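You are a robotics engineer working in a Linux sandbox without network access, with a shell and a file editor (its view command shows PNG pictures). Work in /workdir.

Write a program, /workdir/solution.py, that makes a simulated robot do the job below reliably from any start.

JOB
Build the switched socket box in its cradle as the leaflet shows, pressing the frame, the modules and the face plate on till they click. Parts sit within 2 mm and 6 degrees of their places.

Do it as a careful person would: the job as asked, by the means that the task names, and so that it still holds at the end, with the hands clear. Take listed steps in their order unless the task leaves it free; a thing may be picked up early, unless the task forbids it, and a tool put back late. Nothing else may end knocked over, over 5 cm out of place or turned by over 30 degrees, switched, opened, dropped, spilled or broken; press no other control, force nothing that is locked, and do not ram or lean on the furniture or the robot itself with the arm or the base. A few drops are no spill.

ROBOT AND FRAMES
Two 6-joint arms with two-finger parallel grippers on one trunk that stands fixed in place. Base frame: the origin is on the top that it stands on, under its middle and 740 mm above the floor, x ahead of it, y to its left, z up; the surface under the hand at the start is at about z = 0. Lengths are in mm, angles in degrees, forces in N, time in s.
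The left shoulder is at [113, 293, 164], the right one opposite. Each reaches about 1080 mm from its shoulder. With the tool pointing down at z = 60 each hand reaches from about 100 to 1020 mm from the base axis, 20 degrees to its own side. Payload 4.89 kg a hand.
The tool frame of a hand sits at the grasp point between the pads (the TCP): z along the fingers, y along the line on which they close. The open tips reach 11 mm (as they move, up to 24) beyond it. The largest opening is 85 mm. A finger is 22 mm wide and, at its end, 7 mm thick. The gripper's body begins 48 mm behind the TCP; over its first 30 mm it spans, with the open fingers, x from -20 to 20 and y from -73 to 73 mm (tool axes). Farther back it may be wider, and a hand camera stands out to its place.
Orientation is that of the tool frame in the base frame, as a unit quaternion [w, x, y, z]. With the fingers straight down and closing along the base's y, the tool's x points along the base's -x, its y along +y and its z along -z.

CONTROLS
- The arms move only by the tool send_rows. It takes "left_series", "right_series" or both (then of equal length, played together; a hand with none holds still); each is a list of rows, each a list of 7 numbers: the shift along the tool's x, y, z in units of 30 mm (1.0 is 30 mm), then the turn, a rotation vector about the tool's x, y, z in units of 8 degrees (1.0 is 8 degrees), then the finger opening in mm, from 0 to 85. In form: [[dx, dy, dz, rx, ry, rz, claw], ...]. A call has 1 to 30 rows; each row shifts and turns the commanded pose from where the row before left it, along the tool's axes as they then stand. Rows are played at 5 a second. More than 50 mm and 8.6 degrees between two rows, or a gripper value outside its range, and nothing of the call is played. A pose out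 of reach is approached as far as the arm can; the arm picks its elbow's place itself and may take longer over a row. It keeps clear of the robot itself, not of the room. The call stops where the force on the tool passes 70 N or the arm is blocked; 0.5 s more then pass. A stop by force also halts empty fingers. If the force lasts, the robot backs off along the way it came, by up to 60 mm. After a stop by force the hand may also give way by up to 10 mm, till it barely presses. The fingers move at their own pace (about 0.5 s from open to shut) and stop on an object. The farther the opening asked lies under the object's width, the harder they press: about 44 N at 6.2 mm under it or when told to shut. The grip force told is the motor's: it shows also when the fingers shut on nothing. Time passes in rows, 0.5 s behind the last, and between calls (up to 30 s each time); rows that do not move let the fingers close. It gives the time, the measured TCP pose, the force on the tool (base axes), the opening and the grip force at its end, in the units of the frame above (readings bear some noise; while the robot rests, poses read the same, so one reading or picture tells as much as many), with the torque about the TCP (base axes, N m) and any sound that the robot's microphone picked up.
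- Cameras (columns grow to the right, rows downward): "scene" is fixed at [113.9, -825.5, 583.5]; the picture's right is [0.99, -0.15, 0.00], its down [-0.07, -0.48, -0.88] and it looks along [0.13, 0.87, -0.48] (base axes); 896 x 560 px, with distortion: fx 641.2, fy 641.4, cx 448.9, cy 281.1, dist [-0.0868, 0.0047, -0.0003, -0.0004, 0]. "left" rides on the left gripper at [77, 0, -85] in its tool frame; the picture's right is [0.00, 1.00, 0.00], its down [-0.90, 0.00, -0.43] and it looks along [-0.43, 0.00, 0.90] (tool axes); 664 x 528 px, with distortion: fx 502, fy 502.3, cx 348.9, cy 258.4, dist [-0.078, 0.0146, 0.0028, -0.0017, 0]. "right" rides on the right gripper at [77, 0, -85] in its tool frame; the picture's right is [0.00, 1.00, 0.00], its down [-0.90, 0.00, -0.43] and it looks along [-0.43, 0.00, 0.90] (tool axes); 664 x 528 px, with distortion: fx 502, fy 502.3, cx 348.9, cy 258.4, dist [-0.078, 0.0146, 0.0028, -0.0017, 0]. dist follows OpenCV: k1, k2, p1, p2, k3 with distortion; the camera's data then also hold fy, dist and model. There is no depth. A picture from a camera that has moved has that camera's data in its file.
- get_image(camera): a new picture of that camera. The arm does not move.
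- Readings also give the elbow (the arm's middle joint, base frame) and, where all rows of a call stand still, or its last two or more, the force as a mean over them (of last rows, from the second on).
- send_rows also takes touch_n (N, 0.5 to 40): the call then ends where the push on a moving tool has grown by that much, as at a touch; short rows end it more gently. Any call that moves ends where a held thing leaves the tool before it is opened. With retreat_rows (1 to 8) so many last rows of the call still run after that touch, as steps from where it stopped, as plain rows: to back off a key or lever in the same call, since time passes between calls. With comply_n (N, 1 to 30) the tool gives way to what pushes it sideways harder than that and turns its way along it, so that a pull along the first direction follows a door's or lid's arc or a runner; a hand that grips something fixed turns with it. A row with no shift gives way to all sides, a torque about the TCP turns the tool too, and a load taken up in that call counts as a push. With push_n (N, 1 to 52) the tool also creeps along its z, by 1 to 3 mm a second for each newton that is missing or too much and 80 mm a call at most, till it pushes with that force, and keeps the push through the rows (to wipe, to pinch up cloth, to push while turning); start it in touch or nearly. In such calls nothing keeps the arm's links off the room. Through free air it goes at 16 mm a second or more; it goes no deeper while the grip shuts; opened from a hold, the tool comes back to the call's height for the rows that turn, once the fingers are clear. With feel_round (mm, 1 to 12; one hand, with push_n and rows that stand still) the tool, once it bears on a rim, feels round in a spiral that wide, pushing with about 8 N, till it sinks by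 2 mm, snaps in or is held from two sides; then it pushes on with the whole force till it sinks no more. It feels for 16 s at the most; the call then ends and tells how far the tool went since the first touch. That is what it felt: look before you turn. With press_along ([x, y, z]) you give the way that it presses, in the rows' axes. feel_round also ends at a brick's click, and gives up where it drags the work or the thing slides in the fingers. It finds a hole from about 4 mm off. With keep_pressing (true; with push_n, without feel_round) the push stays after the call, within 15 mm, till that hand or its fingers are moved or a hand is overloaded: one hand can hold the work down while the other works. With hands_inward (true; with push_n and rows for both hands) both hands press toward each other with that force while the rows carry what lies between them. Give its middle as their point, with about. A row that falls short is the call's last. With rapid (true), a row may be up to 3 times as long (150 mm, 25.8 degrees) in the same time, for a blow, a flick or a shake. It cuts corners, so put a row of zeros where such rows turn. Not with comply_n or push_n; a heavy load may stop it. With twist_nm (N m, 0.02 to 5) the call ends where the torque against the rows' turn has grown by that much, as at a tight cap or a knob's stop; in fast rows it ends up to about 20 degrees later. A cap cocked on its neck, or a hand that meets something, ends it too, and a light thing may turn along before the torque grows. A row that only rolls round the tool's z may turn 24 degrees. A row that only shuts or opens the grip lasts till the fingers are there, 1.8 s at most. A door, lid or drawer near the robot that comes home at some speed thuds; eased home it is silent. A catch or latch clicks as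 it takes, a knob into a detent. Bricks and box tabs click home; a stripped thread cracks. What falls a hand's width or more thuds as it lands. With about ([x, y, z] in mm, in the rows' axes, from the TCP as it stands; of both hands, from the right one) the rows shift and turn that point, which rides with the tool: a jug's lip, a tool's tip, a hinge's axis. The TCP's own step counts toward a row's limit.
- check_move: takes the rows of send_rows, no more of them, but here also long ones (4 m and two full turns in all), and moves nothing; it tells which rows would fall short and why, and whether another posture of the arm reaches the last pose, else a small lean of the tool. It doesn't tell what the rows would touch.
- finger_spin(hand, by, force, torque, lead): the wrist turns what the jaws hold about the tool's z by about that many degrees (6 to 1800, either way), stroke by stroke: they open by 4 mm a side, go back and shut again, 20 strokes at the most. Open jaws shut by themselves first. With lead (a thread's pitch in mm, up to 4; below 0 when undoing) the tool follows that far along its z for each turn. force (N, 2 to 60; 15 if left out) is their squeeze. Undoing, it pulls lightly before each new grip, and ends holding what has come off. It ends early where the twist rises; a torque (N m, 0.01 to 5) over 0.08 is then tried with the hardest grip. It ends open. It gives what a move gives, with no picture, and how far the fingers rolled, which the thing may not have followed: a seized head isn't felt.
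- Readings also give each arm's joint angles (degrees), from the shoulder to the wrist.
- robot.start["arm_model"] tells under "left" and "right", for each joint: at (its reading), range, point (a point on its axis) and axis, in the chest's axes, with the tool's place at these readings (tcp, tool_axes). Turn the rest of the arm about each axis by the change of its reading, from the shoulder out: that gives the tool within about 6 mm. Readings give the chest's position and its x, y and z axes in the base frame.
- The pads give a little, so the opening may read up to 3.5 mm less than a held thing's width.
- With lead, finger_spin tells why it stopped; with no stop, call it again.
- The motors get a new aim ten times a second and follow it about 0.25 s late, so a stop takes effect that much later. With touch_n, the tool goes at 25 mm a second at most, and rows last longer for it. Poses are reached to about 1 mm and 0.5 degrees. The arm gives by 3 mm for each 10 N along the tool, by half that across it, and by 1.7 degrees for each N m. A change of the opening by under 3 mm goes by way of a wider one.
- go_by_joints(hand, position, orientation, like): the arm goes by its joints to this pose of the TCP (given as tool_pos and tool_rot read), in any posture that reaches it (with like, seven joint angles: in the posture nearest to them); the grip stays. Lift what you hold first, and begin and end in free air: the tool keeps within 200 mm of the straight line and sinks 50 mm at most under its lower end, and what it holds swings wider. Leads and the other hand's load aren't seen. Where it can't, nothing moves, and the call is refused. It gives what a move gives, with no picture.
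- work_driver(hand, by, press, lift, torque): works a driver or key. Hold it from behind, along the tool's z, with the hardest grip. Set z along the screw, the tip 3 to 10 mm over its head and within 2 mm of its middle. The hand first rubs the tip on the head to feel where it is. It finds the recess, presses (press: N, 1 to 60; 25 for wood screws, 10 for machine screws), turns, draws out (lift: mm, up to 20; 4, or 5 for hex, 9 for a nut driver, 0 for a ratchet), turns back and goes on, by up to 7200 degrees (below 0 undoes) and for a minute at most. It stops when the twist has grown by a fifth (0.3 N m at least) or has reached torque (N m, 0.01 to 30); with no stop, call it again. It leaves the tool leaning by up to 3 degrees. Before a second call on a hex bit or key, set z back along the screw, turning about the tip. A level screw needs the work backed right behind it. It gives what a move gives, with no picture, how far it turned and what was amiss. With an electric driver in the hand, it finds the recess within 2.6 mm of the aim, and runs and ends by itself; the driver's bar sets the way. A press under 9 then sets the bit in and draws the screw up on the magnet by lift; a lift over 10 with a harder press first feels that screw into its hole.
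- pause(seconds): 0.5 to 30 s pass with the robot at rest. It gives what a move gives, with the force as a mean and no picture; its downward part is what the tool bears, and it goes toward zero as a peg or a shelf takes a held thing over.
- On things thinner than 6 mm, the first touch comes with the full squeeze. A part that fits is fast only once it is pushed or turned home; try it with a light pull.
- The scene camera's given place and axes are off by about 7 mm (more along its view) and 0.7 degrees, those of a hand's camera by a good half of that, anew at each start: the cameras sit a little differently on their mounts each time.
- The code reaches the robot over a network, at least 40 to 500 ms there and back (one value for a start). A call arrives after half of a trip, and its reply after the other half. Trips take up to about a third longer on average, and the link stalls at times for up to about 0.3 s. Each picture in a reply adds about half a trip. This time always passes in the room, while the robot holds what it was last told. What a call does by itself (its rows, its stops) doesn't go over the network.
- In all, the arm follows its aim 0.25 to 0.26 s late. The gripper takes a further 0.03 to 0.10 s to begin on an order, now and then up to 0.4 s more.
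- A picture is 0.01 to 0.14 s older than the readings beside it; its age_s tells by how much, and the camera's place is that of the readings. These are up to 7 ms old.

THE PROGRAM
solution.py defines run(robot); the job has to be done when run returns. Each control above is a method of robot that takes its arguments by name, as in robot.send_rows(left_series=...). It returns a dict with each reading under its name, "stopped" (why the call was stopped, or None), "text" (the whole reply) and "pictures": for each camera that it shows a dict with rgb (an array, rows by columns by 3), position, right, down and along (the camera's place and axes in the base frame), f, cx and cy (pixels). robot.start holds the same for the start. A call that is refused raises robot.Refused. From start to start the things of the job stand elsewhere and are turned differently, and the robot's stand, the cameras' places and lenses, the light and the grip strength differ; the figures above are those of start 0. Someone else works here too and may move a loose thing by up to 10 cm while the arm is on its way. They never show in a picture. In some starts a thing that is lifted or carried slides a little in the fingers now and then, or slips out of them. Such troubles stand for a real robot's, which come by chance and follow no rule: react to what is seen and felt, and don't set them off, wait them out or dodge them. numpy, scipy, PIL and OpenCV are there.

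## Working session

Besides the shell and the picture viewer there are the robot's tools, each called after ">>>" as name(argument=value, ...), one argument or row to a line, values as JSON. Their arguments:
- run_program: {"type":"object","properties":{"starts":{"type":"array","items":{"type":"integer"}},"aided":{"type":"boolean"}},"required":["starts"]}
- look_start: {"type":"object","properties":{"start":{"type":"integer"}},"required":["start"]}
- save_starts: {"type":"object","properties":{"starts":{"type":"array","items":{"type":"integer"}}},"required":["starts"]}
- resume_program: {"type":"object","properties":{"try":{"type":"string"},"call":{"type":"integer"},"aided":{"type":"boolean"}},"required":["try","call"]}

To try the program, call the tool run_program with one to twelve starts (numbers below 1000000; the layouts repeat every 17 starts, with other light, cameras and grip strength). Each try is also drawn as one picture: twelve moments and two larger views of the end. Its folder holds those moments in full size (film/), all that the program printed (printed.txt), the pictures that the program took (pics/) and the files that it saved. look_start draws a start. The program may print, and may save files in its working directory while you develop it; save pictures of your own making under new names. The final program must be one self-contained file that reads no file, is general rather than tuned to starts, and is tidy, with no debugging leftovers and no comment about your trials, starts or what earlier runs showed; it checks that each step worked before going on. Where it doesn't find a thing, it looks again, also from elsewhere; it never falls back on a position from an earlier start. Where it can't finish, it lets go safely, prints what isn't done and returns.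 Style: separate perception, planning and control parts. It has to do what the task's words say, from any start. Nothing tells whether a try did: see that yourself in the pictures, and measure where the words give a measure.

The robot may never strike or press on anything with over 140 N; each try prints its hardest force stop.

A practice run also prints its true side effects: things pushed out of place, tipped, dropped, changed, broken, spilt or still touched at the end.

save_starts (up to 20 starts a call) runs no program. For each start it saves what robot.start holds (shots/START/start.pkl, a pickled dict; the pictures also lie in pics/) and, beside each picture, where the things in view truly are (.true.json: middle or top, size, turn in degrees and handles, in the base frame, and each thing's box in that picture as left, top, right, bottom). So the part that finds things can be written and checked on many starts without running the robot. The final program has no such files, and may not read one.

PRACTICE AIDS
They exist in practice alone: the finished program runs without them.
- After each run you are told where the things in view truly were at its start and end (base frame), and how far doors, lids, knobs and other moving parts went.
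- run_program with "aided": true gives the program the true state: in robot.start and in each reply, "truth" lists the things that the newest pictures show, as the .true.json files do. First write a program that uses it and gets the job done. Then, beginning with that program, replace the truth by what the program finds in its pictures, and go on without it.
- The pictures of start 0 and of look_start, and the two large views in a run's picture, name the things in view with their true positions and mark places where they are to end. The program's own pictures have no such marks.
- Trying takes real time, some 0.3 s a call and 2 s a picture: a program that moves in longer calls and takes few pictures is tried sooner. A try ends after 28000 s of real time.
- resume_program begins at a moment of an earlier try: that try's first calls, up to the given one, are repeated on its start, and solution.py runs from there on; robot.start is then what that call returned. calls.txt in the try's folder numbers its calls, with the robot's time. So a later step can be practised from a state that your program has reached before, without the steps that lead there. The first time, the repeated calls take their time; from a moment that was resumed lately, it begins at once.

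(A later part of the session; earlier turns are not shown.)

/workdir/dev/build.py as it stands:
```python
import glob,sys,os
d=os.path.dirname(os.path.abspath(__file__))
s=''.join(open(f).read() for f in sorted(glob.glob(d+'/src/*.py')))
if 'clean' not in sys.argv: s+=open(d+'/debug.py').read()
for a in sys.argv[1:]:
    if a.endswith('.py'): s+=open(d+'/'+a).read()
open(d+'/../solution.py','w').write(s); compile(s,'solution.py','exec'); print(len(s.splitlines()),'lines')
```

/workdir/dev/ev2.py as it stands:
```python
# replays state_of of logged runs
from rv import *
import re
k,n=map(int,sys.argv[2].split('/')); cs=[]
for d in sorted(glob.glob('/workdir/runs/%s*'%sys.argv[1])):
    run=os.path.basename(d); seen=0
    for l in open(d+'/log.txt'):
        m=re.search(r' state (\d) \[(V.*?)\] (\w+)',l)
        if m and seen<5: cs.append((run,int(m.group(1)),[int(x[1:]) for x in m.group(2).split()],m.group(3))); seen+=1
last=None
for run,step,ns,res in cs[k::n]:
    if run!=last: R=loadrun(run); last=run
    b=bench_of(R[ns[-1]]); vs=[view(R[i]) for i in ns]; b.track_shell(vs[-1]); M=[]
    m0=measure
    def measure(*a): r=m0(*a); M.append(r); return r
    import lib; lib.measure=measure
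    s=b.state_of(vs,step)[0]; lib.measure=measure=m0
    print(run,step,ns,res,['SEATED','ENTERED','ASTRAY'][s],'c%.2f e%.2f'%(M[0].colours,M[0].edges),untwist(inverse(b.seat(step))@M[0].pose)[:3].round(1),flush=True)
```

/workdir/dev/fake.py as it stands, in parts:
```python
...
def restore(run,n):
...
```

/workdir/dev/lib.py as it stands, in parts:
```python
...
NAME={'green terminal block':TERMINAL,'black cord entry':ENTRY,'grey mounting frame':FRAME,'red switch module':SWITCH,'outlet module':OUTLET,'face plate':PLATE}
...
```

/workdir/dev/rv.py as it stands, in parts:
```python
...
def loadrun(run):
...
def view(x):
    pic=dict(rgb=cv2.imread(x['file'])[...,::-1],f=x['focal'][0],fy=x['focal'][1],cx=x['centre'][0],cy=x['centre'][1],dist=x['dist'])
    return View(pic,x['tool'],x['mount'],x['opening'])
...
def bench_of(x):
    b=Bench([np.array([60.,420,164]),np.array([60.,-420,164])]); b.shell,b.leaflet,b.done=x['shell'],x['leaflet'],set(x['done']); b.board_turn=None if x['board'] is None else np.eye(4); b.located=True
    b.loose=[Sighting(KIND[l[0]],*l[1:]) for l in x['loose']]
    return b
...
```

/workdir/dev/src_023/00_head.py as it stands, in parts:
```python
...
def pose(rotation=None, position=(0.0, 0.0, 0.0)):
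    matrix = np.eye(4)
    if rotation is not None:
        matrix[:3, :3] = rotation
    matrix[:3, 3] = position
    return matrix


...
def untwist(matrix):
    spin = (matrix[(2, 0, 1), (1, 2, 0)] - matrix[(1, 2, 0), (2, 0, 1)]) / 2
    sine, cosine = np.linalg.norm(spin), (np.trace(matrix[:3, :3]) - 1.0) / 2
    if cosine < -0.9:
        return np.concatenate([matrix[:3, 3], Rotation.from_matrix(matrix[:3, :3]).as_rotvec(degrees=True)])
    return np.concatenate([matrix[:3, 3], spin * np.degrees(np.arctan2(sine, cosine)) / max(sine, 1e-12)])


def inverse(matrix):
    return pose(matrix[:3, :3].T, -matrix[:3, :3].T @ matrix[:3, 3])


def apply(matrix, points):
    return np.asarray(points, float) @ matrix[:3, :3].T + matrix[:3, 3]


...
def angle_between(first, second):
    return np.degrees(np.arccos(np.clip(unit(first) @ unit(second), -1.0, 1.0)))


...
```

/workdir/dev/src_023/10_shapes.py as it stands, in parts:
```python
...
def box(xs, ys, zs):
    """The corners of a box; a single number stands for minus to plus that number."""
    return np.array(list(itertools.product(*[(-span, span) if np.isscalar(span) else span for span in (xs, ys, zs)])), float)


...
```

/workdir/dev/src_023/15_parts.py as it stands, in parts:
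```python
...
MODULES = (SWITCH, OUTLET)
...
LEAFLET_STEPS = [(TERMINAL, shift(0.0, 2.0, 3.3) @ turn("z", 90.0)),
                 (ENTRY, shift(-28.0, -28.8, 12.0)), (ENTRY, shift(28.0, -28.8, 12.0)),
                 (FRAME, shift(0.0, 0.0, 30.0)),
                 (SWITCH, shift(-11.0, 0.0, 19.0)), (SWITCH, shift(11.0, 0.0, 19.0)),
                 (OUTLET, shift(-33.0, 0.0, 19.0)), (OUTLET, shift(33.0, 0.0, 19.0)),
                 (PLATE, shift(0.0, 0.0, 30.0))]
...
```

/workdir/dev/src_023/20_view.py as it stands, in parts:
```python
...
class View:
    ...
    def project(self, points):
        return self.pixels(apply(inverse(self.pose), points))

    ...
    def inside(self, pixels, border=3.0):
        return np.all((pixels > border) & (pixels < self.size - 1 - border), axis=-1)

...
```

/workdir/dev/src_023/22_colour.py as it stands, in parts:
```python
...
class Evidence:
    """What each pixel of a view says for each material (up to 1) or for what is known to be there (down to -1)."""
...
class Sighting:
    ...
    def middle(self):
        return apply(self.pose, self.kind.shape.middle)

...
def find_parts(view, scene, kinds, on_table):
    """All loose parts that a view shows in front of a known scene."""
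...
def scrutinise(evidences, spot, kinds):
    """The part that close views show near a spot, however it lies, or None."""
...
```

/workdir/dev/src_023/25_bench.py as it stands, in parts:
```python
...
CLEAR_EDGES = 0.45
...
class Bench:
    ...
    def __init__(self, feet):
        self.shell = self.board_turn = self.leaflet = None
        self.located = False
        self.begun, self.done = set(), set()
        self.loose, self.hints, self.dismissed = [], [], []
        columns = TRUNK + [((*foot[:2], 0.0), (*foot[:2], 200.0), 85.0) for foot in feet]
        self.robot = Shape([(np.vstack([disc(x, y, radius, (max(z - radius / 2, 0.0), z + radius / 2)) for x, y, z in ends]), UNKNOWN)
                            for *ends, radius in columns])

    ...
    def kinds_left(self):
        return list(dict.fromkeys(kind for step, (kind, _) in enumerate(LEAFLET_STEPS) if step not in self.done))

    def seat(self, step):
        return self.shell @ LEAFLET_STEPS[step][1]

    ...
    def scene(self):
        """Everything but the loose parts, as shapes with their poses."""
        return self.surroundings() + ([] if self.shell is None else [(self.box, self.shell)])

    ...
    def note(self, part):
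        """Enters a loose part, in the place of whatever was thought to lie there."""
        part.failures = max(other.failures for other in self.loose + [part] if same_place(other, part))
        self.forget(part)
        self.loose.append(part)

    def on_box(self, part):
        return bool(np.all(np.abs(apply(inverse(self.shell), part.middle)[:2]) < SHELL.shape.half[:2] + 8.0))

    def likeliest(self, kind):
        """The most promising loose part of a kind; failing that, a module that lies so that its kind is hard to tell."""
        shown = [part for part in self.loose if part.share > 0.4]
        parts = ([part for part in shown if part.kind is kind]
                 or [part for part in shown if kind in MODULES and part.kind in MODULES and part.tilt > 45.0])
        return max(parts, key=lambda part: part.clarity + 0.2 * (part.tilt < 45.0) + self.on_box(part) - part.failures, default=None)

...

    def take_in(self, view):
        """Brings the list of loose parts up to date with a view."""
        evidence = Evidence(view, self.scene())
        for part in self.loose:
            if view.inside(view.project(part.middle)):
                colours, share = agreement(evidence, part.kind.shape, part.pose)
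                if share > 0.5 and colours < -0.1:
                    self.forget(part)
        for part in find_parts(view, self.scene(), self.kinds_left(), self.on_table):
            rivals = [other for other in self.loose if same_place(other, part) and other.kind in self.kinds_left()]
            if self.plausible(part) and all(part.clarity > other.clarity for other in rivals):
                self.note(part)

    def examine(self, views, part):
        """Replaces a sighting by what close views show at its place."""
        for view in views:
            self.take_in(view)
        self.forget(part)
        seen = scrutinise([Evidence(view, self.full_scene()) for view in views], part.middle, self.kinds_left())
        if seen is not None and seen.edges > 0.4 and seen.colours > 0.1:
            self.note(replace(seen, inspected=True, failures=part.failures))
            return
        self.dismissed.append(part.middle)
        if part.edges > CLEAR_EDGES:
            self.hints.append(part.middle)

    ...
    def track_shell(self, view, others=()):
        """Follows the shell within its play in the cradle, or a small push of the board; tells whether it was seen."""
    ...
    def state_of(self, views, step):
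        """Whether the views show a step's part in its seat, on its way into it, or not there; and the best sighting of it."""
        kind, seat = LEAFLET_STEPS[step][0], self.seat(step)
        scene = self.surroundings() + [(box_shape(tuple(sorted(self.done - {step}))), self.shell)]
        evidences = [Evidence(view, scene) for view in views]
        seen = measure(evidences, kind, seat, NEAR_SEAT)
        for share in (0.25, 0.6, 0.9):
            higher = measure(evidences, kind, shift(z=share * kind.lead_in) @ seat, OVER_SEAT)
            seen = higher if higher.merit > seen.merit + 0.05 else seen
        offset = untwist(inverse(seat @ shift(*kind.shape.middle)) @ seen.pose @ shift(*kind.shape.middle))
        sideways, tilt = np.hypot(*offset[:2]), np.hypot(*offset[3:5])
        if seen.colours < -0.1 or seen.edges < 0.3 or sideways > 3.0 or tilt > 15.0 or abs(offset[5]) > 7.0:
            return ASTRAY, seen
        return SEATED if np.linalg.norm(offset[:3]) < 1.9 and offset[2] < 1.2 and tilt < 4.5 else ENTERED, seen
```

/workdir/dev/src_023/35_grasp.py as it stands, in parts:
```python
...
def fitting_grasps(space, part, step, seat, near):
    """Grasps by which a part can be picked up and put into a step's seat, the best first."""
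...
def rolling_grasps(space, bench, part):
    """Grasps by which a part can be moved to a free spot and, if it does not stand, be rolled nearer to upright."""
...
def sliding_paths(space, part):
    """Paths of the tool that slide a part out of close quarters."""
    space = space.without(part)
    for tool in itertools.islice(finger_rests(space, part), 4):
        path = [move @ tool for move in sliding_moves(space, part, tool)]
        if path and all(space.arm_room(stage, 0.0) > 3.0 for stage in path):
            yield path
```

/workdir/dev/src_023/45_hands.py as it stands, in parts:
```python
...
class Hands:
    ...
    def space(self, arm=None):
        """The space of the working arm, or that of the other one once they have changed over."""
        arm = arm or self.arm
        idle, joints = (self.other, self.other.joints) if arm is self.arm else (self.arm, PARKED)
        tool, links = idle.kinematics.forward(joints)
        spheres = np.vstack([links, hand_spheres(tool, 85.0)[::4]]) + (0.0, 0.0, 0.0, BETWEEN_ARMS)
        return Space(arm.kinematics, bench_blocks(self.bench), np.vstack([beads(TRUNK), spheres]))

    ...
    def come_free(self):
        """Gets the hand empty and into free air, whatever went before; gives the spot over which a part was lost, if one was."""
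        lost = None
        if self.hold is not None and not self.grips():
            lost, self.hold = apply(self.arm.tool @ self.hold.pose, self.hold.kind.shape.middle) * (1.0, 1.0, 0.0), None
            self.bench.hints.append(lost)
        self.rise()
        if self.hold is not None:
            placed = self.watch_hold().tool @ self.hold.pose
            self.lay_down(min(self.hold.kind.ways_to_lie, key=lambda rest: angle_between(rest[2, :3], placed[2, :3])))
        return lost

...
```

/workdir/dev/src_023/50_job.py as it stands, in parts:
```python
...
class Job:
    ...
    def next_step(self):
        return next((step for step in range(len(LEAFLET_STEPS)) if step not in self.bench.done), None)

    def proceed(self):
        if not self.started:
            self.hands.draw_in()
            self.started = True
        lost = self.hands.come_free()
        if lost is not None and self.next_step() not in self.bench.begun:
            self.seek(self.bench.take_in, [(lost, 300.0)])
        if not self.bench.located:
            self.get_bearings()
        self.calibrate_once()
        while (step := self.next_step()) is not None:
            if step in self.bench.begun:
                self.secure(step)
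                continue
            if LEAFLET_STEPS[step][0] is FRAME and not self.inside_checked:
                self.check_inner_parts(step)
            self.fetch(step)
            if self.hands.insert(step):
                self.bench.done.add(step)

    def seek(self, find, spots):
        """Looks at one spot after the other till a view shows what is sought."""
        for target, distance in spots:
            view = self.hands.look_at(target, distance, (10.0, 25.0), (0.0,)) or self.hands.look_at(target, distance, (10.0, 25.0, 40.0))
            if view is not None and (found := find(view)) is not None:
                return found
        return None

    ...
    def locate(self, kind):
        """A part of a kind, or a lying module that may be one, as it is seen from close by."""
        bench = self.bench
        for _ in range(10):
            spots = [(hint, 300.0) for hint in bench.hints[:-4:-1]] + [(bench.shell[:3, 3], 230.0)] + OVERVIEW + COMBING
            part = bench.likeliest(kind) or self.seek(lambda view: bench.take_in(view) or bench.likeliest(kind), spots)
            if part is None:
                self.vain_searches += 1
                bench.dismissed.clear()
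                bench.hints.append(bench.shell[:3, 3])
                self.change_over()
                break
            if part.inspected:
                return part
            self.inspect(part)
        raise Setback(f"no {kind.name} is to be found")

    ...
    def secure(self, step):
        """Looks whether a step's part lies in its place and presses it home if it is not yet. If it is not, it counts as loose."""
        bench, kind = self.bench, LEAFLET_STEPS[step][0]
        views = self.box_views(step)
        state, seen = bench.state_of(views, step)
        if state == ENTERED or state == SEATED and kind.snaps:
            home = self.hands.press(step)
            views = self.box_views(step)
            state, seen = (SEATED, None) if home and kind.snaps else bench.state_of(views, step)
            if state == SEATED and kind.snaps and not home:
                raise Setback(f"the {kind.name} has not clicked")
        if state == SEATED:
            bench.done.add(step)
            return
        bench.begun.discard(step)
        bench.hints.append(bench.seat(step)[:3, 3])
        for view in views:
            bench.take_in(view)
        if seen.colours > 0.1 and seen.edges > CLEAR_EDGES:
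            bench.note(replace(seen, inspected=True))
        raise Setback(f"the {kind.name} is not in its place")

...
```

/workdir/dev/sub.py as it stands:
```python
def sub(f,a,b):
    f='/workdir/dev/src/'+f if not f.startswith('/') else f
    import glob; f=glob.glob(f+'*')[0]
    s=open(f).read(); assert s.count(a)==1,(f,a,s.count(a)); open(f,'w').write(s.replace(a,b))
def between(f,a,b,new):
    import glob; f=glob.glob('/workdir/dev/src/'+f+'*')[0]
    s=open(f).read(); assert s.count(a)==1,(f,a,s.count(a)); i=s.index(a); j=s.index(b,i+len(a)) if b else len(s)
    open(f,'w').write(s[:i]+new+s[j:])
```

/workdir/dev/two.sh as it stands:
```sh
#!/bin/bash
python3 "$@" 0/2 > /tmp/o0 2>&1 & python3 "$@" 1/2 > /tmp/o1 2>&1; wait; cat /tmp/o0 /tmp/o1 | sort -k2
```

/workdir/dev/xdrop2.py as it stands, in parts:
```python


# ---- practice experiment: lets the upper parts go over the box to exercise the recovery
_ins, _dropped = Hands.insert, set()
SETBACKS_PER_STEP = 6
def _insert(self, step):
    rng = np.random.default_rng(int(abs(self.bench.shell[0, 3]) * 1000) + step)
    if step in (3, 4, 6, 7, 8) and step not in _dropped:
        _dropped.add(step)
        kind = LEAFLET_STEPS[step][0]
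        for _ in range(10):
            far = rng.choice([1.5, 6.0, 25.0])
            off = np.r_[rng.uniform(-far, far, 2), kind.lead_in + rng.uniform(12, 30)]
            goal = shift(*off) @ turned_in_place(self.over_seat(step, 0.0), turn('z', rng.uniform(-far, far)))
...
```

```bash
cd /workdir/dev; python3 - <<'E'
from sub import *
sub('25','''        self.begun, self.done = set(), set()
''','''        self.begun, self.done, self.fallen = set(), set(), set()
''')
between('25','    def likeliest(','    def take_in(','''    def miss(self, kind, spot):
        """Notes that a part has gone missing about a spot, and whether its kind may thus lie in or on the box."""
        self.hints.append(spot)
        if np.linalg.norm((spot - self.shell[:3, 3])[:2]) < 130.0:
            self.fallen.update(MODULES if kind in MODULES else [kind])

    def likeliest(self, kind):
        """The most promising part to take up for a kind, which may be a module that lies in the way or is hard to tell."""
        def promise(part):
            return part.clarity + 0.2 * (part.tilt < 45.0) + (part.kind is kind) + 3.0 * self.on_box(part) - part.failures

        def alike(part):
            return kind in MODULES and part.kind in MODULES and (part.tilt > 45.0 or self.on_box(part))

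        return max((part for part in self.loose if part.share > 0.4 and (part.kind is kind or alike(part))), key=promise, default=None)

    def plausible(self, part):
        """Whether a sighting is worth keeping: not unclear where a close look has shown no part, nor on the box without a cause."""
        dismissed = part.edges < CLEAR_EDGES and any(np.linalg.norm(part.middle - spot) < 35.0 for spot in self.dismissed)
        return part.middle[2] < 80.0 and part.edges > 0.08 and not dismissed and (part.kind in self.fallen or not self.on_box(part))

''')
sub('25','''            self.hints.append(part.middle)''','''            self.miss(part.kind, part.middle)''')
sub('45','''            lost, self.hold = apply(self.arm.tool @ self.hold.pose, self.hold.kind.shape.middle) * (1.0, 1.0, 0.0), None
            self.bench.hints.append(lost)
''','''            lost = apply(self.arm.tool @ self.hold.pose, self.hold.kind.shape.middle) * (1.0, 1.0, 0.0)
            self.bench.miss(self.hold.kind, lost)
            self.hold = None
''')
sub('50','''            self.seek(self.bench.take_in, [(lost, 300.0)])
''','''            self.seek(self.bench.take_in, [(lost, 300.0)])
            if LEAFLET_STEPS[self.next_step()][0] in self.bench.fallen:
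                self.bench.begun.add(self.next_step())
''')
sub('50','''bench.hints.append(bench.shell[:3, 3])''','''bench.miss(kind, bench.shell[:3, 3])''')
sub('50','''bench.hints.append(bench.seat(step)[:3, 3])''','''bench.miss(kind, bench.seat(step)[:3, 3])''')
E
(time ./two.sh ev2.py 022) 2>&1 | awk '{print ($5!=$6 && $4!=$5)?"":""; print}' | grep -v '^$' | head -70
```

```text
022_start204 0 [105, 108] SEATED SEATED c0.52 e0.73 [-0.   0.5  0.4]
022_start205 0 [117, 120] SEATED SEATED c0.48 e0.76 [-0.4  0.4  0.2]
022_start112 0 [130, 133] SEATED SEATED c0.42 e0.71 [ 0.3 -0.1  0.2]
022_start209 0 [132, 135] SEATED SEATED c0.47 e0.74 [-0.2 -0.   0.2]
022_start214 0 [133, 136] SEATED SEATED c0.47 e0.78 [-0.2  0.2  0.5]
022_start210 0 [133, 136] SEATED SEATED c0.53 e0.73 [-0.1 -0.2 -0. ]
022_start206 0 [136, 139] SEATED SEATED c0.53 e0.77 [-0.3  0.4  0.3]
022_start116 0 [140, 143] SEATED SEATED c0.39 e0.55 [0.1 0.1 0. ]
022_start105 0 [155, 158] SEATED SEATED c0.54 e0.80 [-0.6  0.3  0.1]
022_start220 0 [168, 171] SEATED SEATED c0.58 e0.76 [0.  0.8 0.9]
022_start213 0 [170, 173] SEATED SEATED c0.54 e0.74 [-0.  -0.6 -0.3]
022_start219 0 [172, 175] SEATED SEATED c0.57 e0.79 [-0.4  0.4  0.3]
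022_start204 0 [186, 189] SEATED SEATED c0.46 e0.78 [-0.9 -0.2  0.8]
022_start205 0 [217, 220] SEATED SEATED c0.52 e0.81 [-0.5  0.4  0.3]
022_start112 0 [223, 226] SEATED SEATED c0.56 e0.81 [-0.2 -0.1  0. ]
022_start214 0 [245, 248] SEATED SEATED c0.53 e0.74 [ 0.2 -0.1  0.2]
022_start209 0 [70, 73] SEATED SEATED c0.44 e0.60 [ 0.4 -0.2  0.5]
022_start206 0 [72, 75] SEATED SEATED c0.49 e0.76 [-0.3  0.  -0. ]
022_start210 0 [72, 75] SEATED SEATED c0.53 e0.75 [ 0.2 -0.6 -0.3]
022_start116 0 [72, 75] SEATED SEATED c0.55 e0.76 [0.5 0.8 0.6]
022_start105 0 [75, 78] SEATED SEATED c0.52 e0.79 [0.1 0.2 0.2]
022_start219 0 [95, 98] SEATED SEATED c0.54 e0.71 [-0.3  0.5  0.3]
022_start213 0 [96, 99] SEATED SEATED c0.52 e0.72 [ 0.4 -0.1  0.3]
022_start220 0 [97, 100] SEATED SEATED c0.52 e0.75 [0.1 0.3 0. ]
022_start210 1 [100, 103] SEATED SEATED c0.52 e0.75 [-0.3  0.  -0.1]
022_start206 1 [102, 105] SEATED SEATED c0.70 e0.77 [0.6 0.4 0.3]
022_start116 1 [106, 109] SEATED SEATED c0.48 e0.75 [-0.3 -0.7 -0.5]
022_start105 1 [111, 114] SEATED SEATED c0.38 e0.72 [0.3 0.2 0. ]
022_start213 1 [125, 128] SEATED SEATED c0.61 e0.74 [ 0.4 -0.1  0.2]
022_start220 1 [126, 129] SEATED SEATED c0.48 e0.72 [ 0.3  0.5 -0.2]
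022_start219 1 [131, 134] SEATED SEATED c0.57 e0.76 [-0.2 -0.2  0. ]
022_start209 1 [132, 135] SEATED SEATED c0.70 e0.78 [ 0.1 -0.1 -0.1]
022_start210 1 [133, 136] SEATED SEATED c0.53 e0.78 [-0.5  0.3 -0. ]
022_start206 1 [136, 139] SEATED SEATED c0.65 e0.88 [ 0.2  0.5 -0.1]
022_start116 1 [140, 143] SEATED SEATED c0.36 e0.85 [ 0.  -0.5 -0. ]
022_start204 1 [142, 145] SEATED SEATED c0.66 e0.72 [ 0.2  0.9 -0.3]
022_start105 1 [155, 158] SEATED SEATED c0.55 e0.84 [0.3 0.4 0. ]
022_start112 1 [158, 161] SEATED SEATED c0.71 e0.72 [-0.2  0.5 -0.3]
022_start220 1 [168, 171] SEATED SEATED c0.48 e0.72 [-0.2  0.4  0.7]
022_start213 1 [170, 173] SEATED SEATED c0.59 e0.74 [ 0.3 -0.2 -0.4]
022_start219 1 [172, 175] SEATED SEATED c0.54 e0.85 [-0.6 -0.3  0.2]
022_start214 1 [174, 177] SEATED SEATED c0.65 e0.74 [ 0.4  0.5 -0. ]
022_start205 1 [174, 177] SEATED SEATED c0.67 e0.74 [ 0.   0.2 -0.6]
022_start204 1 [186, 189] SEATED SEATED c0.55 e0.91 [0.8 0.2 0.6]
022_start205 1 [217, 220] SEATED SEATED c0.39 e0.86 [-0.5 -0.3  0.1]
022_start112 1 [223, 226] SEATED SEATED c0.66 e0.80 [-0.2  0.2 -0.4]
022_start214 1 [245, 248] SEATED SEATED c0.72 e0.84 [0.4 0.4 0.6]
022_start209 1 [99, 102] SEATED SEATED c0.72 e0.72 [ 0.1  0.1 -0.2]
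022_start209 2 [126, 129] SEATED SEATED c0.69 e0.79 [ 0.1 -0.2  0.1]
022_start210 2 [127, 130] SEATED SEATED c0.64 e0.74 [-0.1  0.3 -0.2]
022_start206 2 [130, 133] SEATED SEATED c0.75 e0.75 [-0.1  0.4 -0.2]
022_start116 2 [134, 137] SEATED SEATED c0.42 e0.74 [0.7 0.2 0.5]
022_start105 2 [149, 152] SEATED SEATED c0.64 e0.81 [ 0.4 -0.1  0. ]
022_start220 2 [162, 165] SEATED SEATED c0.63 e0.82 [-0.4 -0.3  0.1]
022_start213 2 [164, 167] SEATED SEATED c0.71 e0.77 [ 0.5  0.9 -0.4]
022_start219 2 [166, 169] SEATED SEATED c0.68 e0.84 [ 0.1  1.  -0.5]
022_start204 2 [180, 183] SEATED SEATED c0.70 e0.75 [-0.2  0.3  0.2]
022_start205 2 [211, 214] SEATED SEATED c0.72 e0.81 [-0.   0.2 -0.5]
022_start112 2 [217, 220] SEATED SEATED c0.72 e0.77 [-0.1  0.1 -0.1]
022_start214 2 [239, 242] SEATED SEATED c0.71 e0.79 [ 0.1 -0.2  0.4]
real	0m48.376s
user	1m31.333s
sys	0m1.365s
```

```bash
cd /workdir/dev; cat > ev3.py <<'E'
# phantom sightings on the box once the frame is on
from rv import *
k,n=map(int,sys.argv[2].split('/')); tot=0
for d in sorted(glob.glob('/workdir/runs/%s*'%sys.argv[1]))[k::n]:
    run=os.path.basename(d); R=loadrun(run); c=0
    for i,x in R.items():
        if x['board'] is None or x['hold'] or len(x['done'])<3 or x['opening']<84: continue
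        v=view(x)
        if not v.inside(v.project(x['shell'][:3,3])): continue
        c+=1
        if c>24: break
        b=bench_of(x); tot+=1
        for p in find_parts(v,b.scene(),b.kinds_left(),lambda s:np.linalg.norm(s-b.shell[:3,3])<80):
            if b.on_box(p) and not any(t['name'] in NAME and np.linalg.norm(p.middle-t['centre'])<8 and NAME[t['name']] is p.kind for t in x['truth']):
                print('PH',run,i,len(x['done']),p.kind.name,apply(inverse(b.shell),p.middle).round(),'t%.0f c%.2f e%.2f s%.1f'%(p.tilt,p.colours,p.edges,p.share),flush=True)
print('views',tot)
E
time ./two.sh ev3.py 022 | head -60
```

```text
PH 022_start205 288 5 switch [-19.   5.  20.] t0 c0.44 e0.95 s0.2
PH 022_start206 136 3 frame [-1.  7.  7.] t0 c0.43 e0.16 s0.7
PH 022_start206 139 3 frame [16.  1.  7.] t0 c0.46 e0.08 s0.7
views 68
views 72
real	0m35.210s
user	1m3.029s
sys	0m3.353s
```

```bash
cd /workdir/dev; cat > ev6.py <<'E'
# state_of of upper steps on pairs of close views, against the truth
from rv import *
k,n=map(int,sys.argv[-1].split('/')); cs=[]
for d in sorted(sum((glob.glob('/workdir/runs/%s*'%p) for p in sys.argv[1:-1]),[])):
    run=os.path.basename(d); R=loadrun(run); seen=[]; ns=sorted(R)
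    for i,j in zip(ns,ns[1:]):
        x,y=R[i],R[j]
        if j-i>5 or x['board'] is None or x['hold'] or y['hold'] or not 3<=len(x['done'])<9 or min(x['opening'],y['opening'])<84: continue
        if not any('shell' in t['name'] and t['tilt']<2 for t in x['truth']): continue
        b=bench_of(x); vs=[view(x),view(y)]; c=apply(b.shell,(0,0,30))
        if not all(v.inside(v.project(c),130) and np.linalg.norm(v.origin-c)<215 for v in vs) or angle_between(vs[0].pose[:3,2],vs[1].pose[:3,2])<20: continue
        step=len(x['done'])
        for step in (step,step+1)[:1+(step<8)]:
            K=LEAFLET_STEPS[step][0]; m=apply(b.seat(step),K.shape.middle)
            off=min((np.array(t['centre'])-m for t in x['truth']+y['truth'] if t['name'] in NAME),key=np.linalg.norm)
            if step>len(x['done']) and np.linalg.norm(off)<15 or seen.count((step,tuple((off/3).round())))>=1: continue
            seen.append((step,tuple((off/3).round()))); cs.append((run,i,j,x,y,step,off))
            if np.linalg.norm(off)>3: break
for run,i,j,x,y,step,off in cs[k::n]:
    b=bench_of(y); b.done=set(range(step)); vs=[view(x),view(y)]; b.track_shell(vs[1])
    s,p=b.state_of(vs,step)
    print('x',['SEATED','ENTERED','ASTRAY'][s],run,i,step,off.round(),'c%.2f e%.2f'%(p.colours,p.edges),untwist(inverse(b.seat(step))@p.pose).round(),flush=True)
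E
time ./two.sh ev6.py 022 023 | head -90
```

```text
x ASTRAY 022_start105 155 3 [  1.  -0. -22.] c-0.10 e0.15 [ -0.  -0. -10. -13.  20.   3.]
x ASTRAY 022_start105 300 7 [ 1. 22.  1.] c-0.29 e0.26 [-2. -1.  1. -9. -5. -3.]
x ASTRAY 022_start112 223 3 [  2.   0. -23.] c0.00 e0.22 [-1. -1. -4. -4.  6. -0.]
x ASTRAY 022_start116 140 3 [  2.   0. -22.] c-0.18 e0.14 [ 1.  0. -4.  3. -8. -2.]
x ASTRAY 022_start204 186 3 [  1.  -0. -23.] c0.04 e0.15 [ -0.  -3. -11. -17.  -1.  -1.]
x ASTRAY 022_start205 217 3 [  1.   1. -22.] c-0.16 e0.31 [-1. -0. -4. -2.  0.  0.]
x ASTRAY 022_start205 285 5 [-0. 11. -0.] c-0.85 e0.36 [-2. -4.  6. -9. -1. -1.]
x ASTRAY 022_start205 288 6 [  1. -22.   1.] c-0.57 e0.24 [ 1. -0.  8. -1.  2.  0.]
x ASTRAY 022_start206 136 3 [  2.  -0. -22.] c0.05 e0.30 [-1. -0. -4. -4.  0.  0.]
x ASTRAY 022_start206 289 7 [ 0. 22.  1.] c-0.41 e0.19 [-1.  0.  0. -1. -0.  1.]
x ASTRAY 022_start209 132 3 [  3.  -0. -22.] c-0.20 e0.17 [ -1.  -3. -12. -18.   2.  -1.]
x ASTRAY 022_start209 284 8 [ 1.  1. -4.] c-0.58 e0.31 [-2. -0. -9. -5. -3.  0.]
x ASTRAY 022_start210 133 3 [  2.  -0. -23.] c0.01 e0.28 [-0. -0. -4. -4.  0.  0.]
x ASTRAY 022_start210 157 4 [  2. -11. -23.] c-0.52 e0.16 [-1. -2.  6. -7. -5. -2.]
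x ASTRAY 022_start210 253 5 [ 0. 11. -0.] c-0.90 e0.33 [-3.  0. -0. -2. -1. -0.]
x ASTRAY 022_start210 256 6 [  0. -22.   1.] c-0.56 e0.29 [ 2. -3. 10.  4.  0. -3.]
x ASTRAY 022_start213 170 3 [  2.  -1. -23.] c-0.26 e0.22 [-1. -0. -5. -2.  1. -0.]
x ASTRAY 022_start213 284 6 [  0. -21.   1.] c-0.27 e0.37 [  3.  -6.  14. -13.   2.   0.]
x ASTRAY 022_start213 287 7 [ 0. 23.  1.] c-0.31 e0.21 [-4. -1. 12. -3. -1. -0.]
x ASTRAY 022_start214 245 3 [  2.  -0. -23.] c-0.05 e0.23 [-1. -1. -4. -2.  8.  1.]
x ASTRAY 022_start214 271 3 [20.  2.  3.] c0.22 e0.21 [-2.  8.  9. 11.  9.  6.]
x ASTRAY 022_start214 274 4 [20. -9.  2.] c-0.59 e0.14 [ 1.  2. 21. -0. 12. -4.]
x ASTRAY 022_start220 168 3 [  2.   0. -22.] c-0.01 e0.22 [-1. -1. -4. -4.  5. -0.]
x ASTRAY 023_start223 140 3 [  2.  -0. -22.] c0.06 e0.22 [ 1. -0. -4. -1.  3. -1.]
x ASTRAY 023_start224 236 4 [ -0. -11.  -0.] c-0.24 e0.11 [ 3.  2. -6. -2. 15. -1.]
x ASTRAY 023_start224 291 5 [-0. 11. -0.] c-0.92 e0.37 [-3.  0. -2.  1.  1. -0.]
x ASTRAY 023_start224 294 6 [  1. -22.   1.] c-0.56 e0.20 [ 1. -4. -1.  3.  0. -0.]
x ASTRAY 023_start226 141 3 [  2.  -0. -23.] c-0.05 e0.28 [-1. -0. -4. -3.  0. -0.]
x ASTRAY 023_start226 169 3 [-4. -5.  6.] c0.54 e0.73 [ 4. -4.  6. 12.  0. -1.]
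x ASTRAY 023_start226 258 4 [ -4. -16.   5.] c-0.81 e0.20 [ 0.  1.  1. -5. -0. -2.]
x ASTRAY 023_start226 279 3 [-4. -4.  6.] c0.47 e0.52 [ 3. -2.  3. 14.  1. -1.]
x ASTRAY 023_start228 141 3 [  2.  -0. -23.] c0.11 e0.13 [ -0.  -1. -10. -14.  -1.  -2.]
x ASTRAY 023_start228 200 4 [ -1. -11.  -0.] c-0.32 e0.12 [ 1. -1. 29. -8. -8.  2.]
x ASTRAY 023_start229 143 3 [  2.  -0. -23.] c0.05 e0.27 [-1. -0. -4. -2.  0.  0.]
x ASTRAY 023_start229 169 3 [  2.   0. -22.] c0.30 e0.22 [-1. -1. -4. -1. -1. -1.]
x ASTRAY 023_start229 257 4 [  2. -11. -23.] c-0.88 e0.18 [ 0. -1. -1. -0.  1.  0.]
x ASTRAY 023_start233 134 3 [  2.  -0. -23.] c-0.03 e0.16 [ -0.  -0. -11. -15.  21.   3.]
x ASTRAY 023_start233 249 3 [  3.  -0. -22.] c0.27 e0.17 [-10.  -2.  -3.  -6.  11.   1.]
x ASTRAY 023_start233 252 4 [-15.   7.  -0.] c-0.71 e0.19 [ -1.  -1.  16. -11.  -1.  -1.]
x ASTRAY 023_start233 571 4 [  1. -11.  -0.] c-0.34 e0.23 [ -2.  -0.  27.  -7. -21.  -4.]
x ASTRAY 023_start233 633 4 [0. 4. 9.] c0.35 e0.70 [  7.   0.  14.   0. -49.  -0.]
x ASTRAY 023_start234 145 3 [  2.  -1. -23.] c0.08 e0.16 [  0.   0. -10. -12.  19.   2.]
x ASTRAY 023_start234 223 4 [  0. -10.  -0.] c-0.91 e0.20 [ -3.  -0.   6.   3. -13.  -1.]
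x ASTRAY 023_start234 424 7 [-0. 21.  1.] c-0.29 e0.21 [-3. -1. -2. -3. -1.  0.]
x ASTRAY 023_start235 148 3 [  2.  -1. -22.] c-0.12 e0.16 [ 1. -0. -5.  0. -7. -1.]
x ASTRAY 023_start235 176 3 [8. 1. 4.] c0.68 e0.68 [-1.  7.  4.  0. -4.  8.]
x ASTRAY 023_start235 285 3 [7. 1. 4.] c0.61 e0.52 [-2.  6.  5. -1. -4.  8.]
x ASTRAY 023_start237 168 3 [  1.   0. -22.] c-0.20 e0.21 [-1. -1. -5. -4.  6. -0.]
x ASTRAY 023_start237 195 3 [ 8. -2.  6.] c0.49 e0.74 [  3.   7.   5. -12.   0.   1.]
x ASTRAY 023_start240 142 3 [  3.   1. -22.] c-0.22 e0.32 [-0.  0. -4. -3.  0.  0.]
x ASTRAY 023_start240 257 3 [ 9. 15.  1.] c0.32 e0.13 [-7.  3. -1. -6.  3.  9.]
x ASTRAY 023_start240 324 4 [ -0. -11.   0.] c-0.25 e0.13 [ -4.   5.  22.  -9. -22.   7.]
x ASTRAY 023_start240 590 7 [ 1. 22.  1.] c-0.71 e0.24 [ 2. -1. 17.  1. -1.  1.]
x ENTERED 022_start116 164 3 [ 3. -1.  4.] c0.46 e0.60 [ 0.  2.  4. -1.  3. -3.]
x ENTERED 022_start219 172 3 [  2.   0. -22.] c-0.06 e0.32 [-1. -0. -4. -2.  0.  0.]
x ENTERED 023_start223 169 3 [-2. -1.  4.] c0.62 e0.64 [ 0. -2.  4.  3.  3.  1.]
x ENTERED 023_start224 148 3 [  2.   0. -22.] c-0.03 e0.31 [-1. -0. -4. -3.  0.  0.]
x ENTERED 023_start234 195 3 [ 0. -1.  2.] c0.46 e0.67 [ 0.  0.  1.  0. -0.  0.]
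x ENTERED 023_start234 411 6 [1. 0. 3.] c0.68 e0.82 [-0. -0.  4. -0.  1. -0.]
x ENTERED 023_start240 578 6 [ 0.  2. 13.] c0.60 e0.83 [-1.  0. 14. -2. -5.  0.]
x ENTERED 023_start240 614 7 [-1. -0. 13.] c0.68 e0.78 [ 0.  0. 14.  8. -0.  0.]
x SEATED 023_start228 165 3 [-0. -0.  2.] c0.49 e0.63 [-1.  0.  1.  0.  0. -0.]
x SEATED 023_start228 176 3 [-0.  0.  1.] c0.48 e0.63 [-0. -0.  1. -0. -0. -1.]
x SEATED 023_start234 207 3 [-0.  1.  1.] c0.46 e0.64 [-0.  0.  0.  0. -0.  0.]
x SEATED 023_start234 424 6 [ 0. -1.  0.] c0.65 e0.80 [ 1.  0.  0.  0. -3.  0.]
x SEATED 023_start240 590 6 [ 1. -0.  0.] c0.50 e0.88 [-0.  0.  0. -0. -1.  0.]
x SEATED 023_start240 625 7 [-2. -0.  0.] c0.48 e0.93 [-0. -0. -0.  0.  1. -0.]
real	1m47.223s
user	3m20.704s
sys	0m7.286s
```

```bash
cd /workdir/dev; python3 - <<'E'
from sub import *
sub('25','if seen.colours < -0.1 or seen.edges < 0.3 or','if seen.colours < 0.1 or seen.edges < 0.4 or')
E
cat > t8.py <<'E'
from fake import *
k,n=map(int,sys.argv[-1].split('/'))
cs=[(223,169,172),(224,236,239),(226,169,172),(228,200,203),(229,169,172),(233,161,164),(233,571,574),(233,633,636),(234,173,176),(235,176,179),(237,195,198),(240,324,327),(240,578,581),(240,650,662),(224,450,465),(234,354,354),(234,451,451)]
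for s,i,jn in cs[k::n]:
    r,j,R=restore('023_start%d'%s,jn); b=j.bench; h=j.hands; vs=[view(R[i]),view(R[jn])]; b.track_shell(vs[1]); step=len(b.done); K=LEAFLET_STEPS[step][0]
    ts=[t for t in R[jn]['truth'] if NAME.get(t['name']) is K and np.linalg.norm(t['centre']-b.shell[:3,3])<90]
    t=max(ts,key=lambda t:t['centre'][2]); b.loose=[p for p in b.loose if not b.on_box(p)]
    p=scrutinise([Evidence(v,b.scene()) for v in vs],np.array(t['centre']),b.kinds_left()); b.note(p); out=[]
    for arm in (h.arm,h.other):
        t0=time.time(); sp=h.space(arm)
        f=len(list(itertools.islice(fitting_grasps(sp,p,step,b.seat(step),arm.tool),4))) if p.tilt<42 else '-'
        g=len(list(itertools.islice(rolling_grasps(sp,b,p),3))) if f in (0,'-') else '-'
        sl=len(list(itertools.islice(sliding_paths(sp,p),1))) if g==0 else '-'
        out.append('fit %s roll %s slide %s %.0fs'%(f,g,sl,time.time()-t0))
    print('x',s,i,p.kind.name,apply(inverse(b.shell),p.middle).round(),(p.middle-t['centre']).round(),'t%.0f/%.0f c%.2f e%.2f'%(p.tilt,t['tilt'],p.colours,p.edges),*out,flush=True)
E
./two.sh t8.py
```

```text
x 223 169 frame [ 1. -2. 37.] [0. 0. 0.] t4/4 c0.62 e0.64 fit 4 roll - slide - 0s fit 4 roll - slide - 0s
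x 224 236 switch [-4.  8. 48.] [ 0. -0.  1.] t83/83 c0.24 e0.60 fit - roll 3 slide - 1s fit - roll 3 slide - 2s
x 224 450 outlet [45.  2. 51.] [ 0. -5.  5.] t4/47 c0.44 e0.38 fit 4 roll - slide - 0s fit 4 roll - slide - 0s
x 226 169 frame [ 4. -4. 40.] [-0. -0.  1.] t13/13 c0.54 e0.73 fit 4 roll - slide - 0s fit 4 roll - slide - 0s
x 228 200 switch [-26.  -1.  47.] [ 1. -1. -0.] t79/80 c0.17 e0.49 fit - roll 3 slide - 4s fit - roll 3 slide - 3s
x 229 169 frame [22. -5. 36.] [-0. -0. -1.] t8/7 c0.68 e0.69 fit 4 roll - slide - 0s fit 4 roll - slide - 0s
x 233 161 frame [-19. -15.  34.] [ 0.  0. -0.] t0/0 c0.63 e0.56 fit 4 roll - slide - 0s fit 4 roll - slide - 0s
x 233 571 outlet [-94.  -9.  14.] [-11.  73. -33.] t1/75 c0.70 e0.55 fit 4 roll - slide - 0s fit 4 roll - slide - 0s
x 233 633 switch [-15.   0.  43.] [-0. -0.  1.] t50/49 c0.34 e0.70 fit - roll 3 slide - 2s fit - roll 3 slide - 1s
x 234 173 frame [20.  8. 34.] [-0.  0. -0.] t0/0 c0.57 e0.66 fit 4 roll - slide - 0s fit 4 roll - slide - 0s
x 234 354 outlet [-33.  -3.  17.] [ -3.   1. -25.] t0/25 c0.76 e0.64 fit 0 roll 0 slide 0 67s fit 0 roll 0 slide 0 54s
x 234 451 outlet [32. -3. 47.] [-0.  1.  1.] t17/17 c0.75 e0.91 fit 4 roll - slide - 0s fit 4 roll - slide - 0s
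x 235 176 frame [-1.  7. 37.] [-0.  0. -0.] t4/4 c0.68 e0.68 fit 4 roll - slide - 0s fit 4 roll - slide - 0s
x 237 195 frame [ 3.  8. 39.] [-0. -0. -0.] t12/13 c0.49 e0.74 fit 4 roll - slide - 0s fit 4 roll - slide - 0s
x 240 324 switch [-27.  25.  52.] [ 1.  1. -0.] t2/0 c0.66 e0.64 fit 4 roll - slide - 0s fit 4 roll - slide - 0s
x 240 578 outlet [-35.   0.  47.] [-0. -0.  1.] t7/7 c0.59 e0.81 fit 4 roll - slide - 0s fit 4 roll - slide - 0s
x 240 650 face plate [ 7. -8. 44.] [-0. -0.  1.] t15/15 c0.42 e0.85 fit 4 roll - slide - 0s fit 4 roll - slide - 0s
```

```bash
cd /workdir/dev; python3 build.py xdrop2.py
```

```text
2348 lines
```

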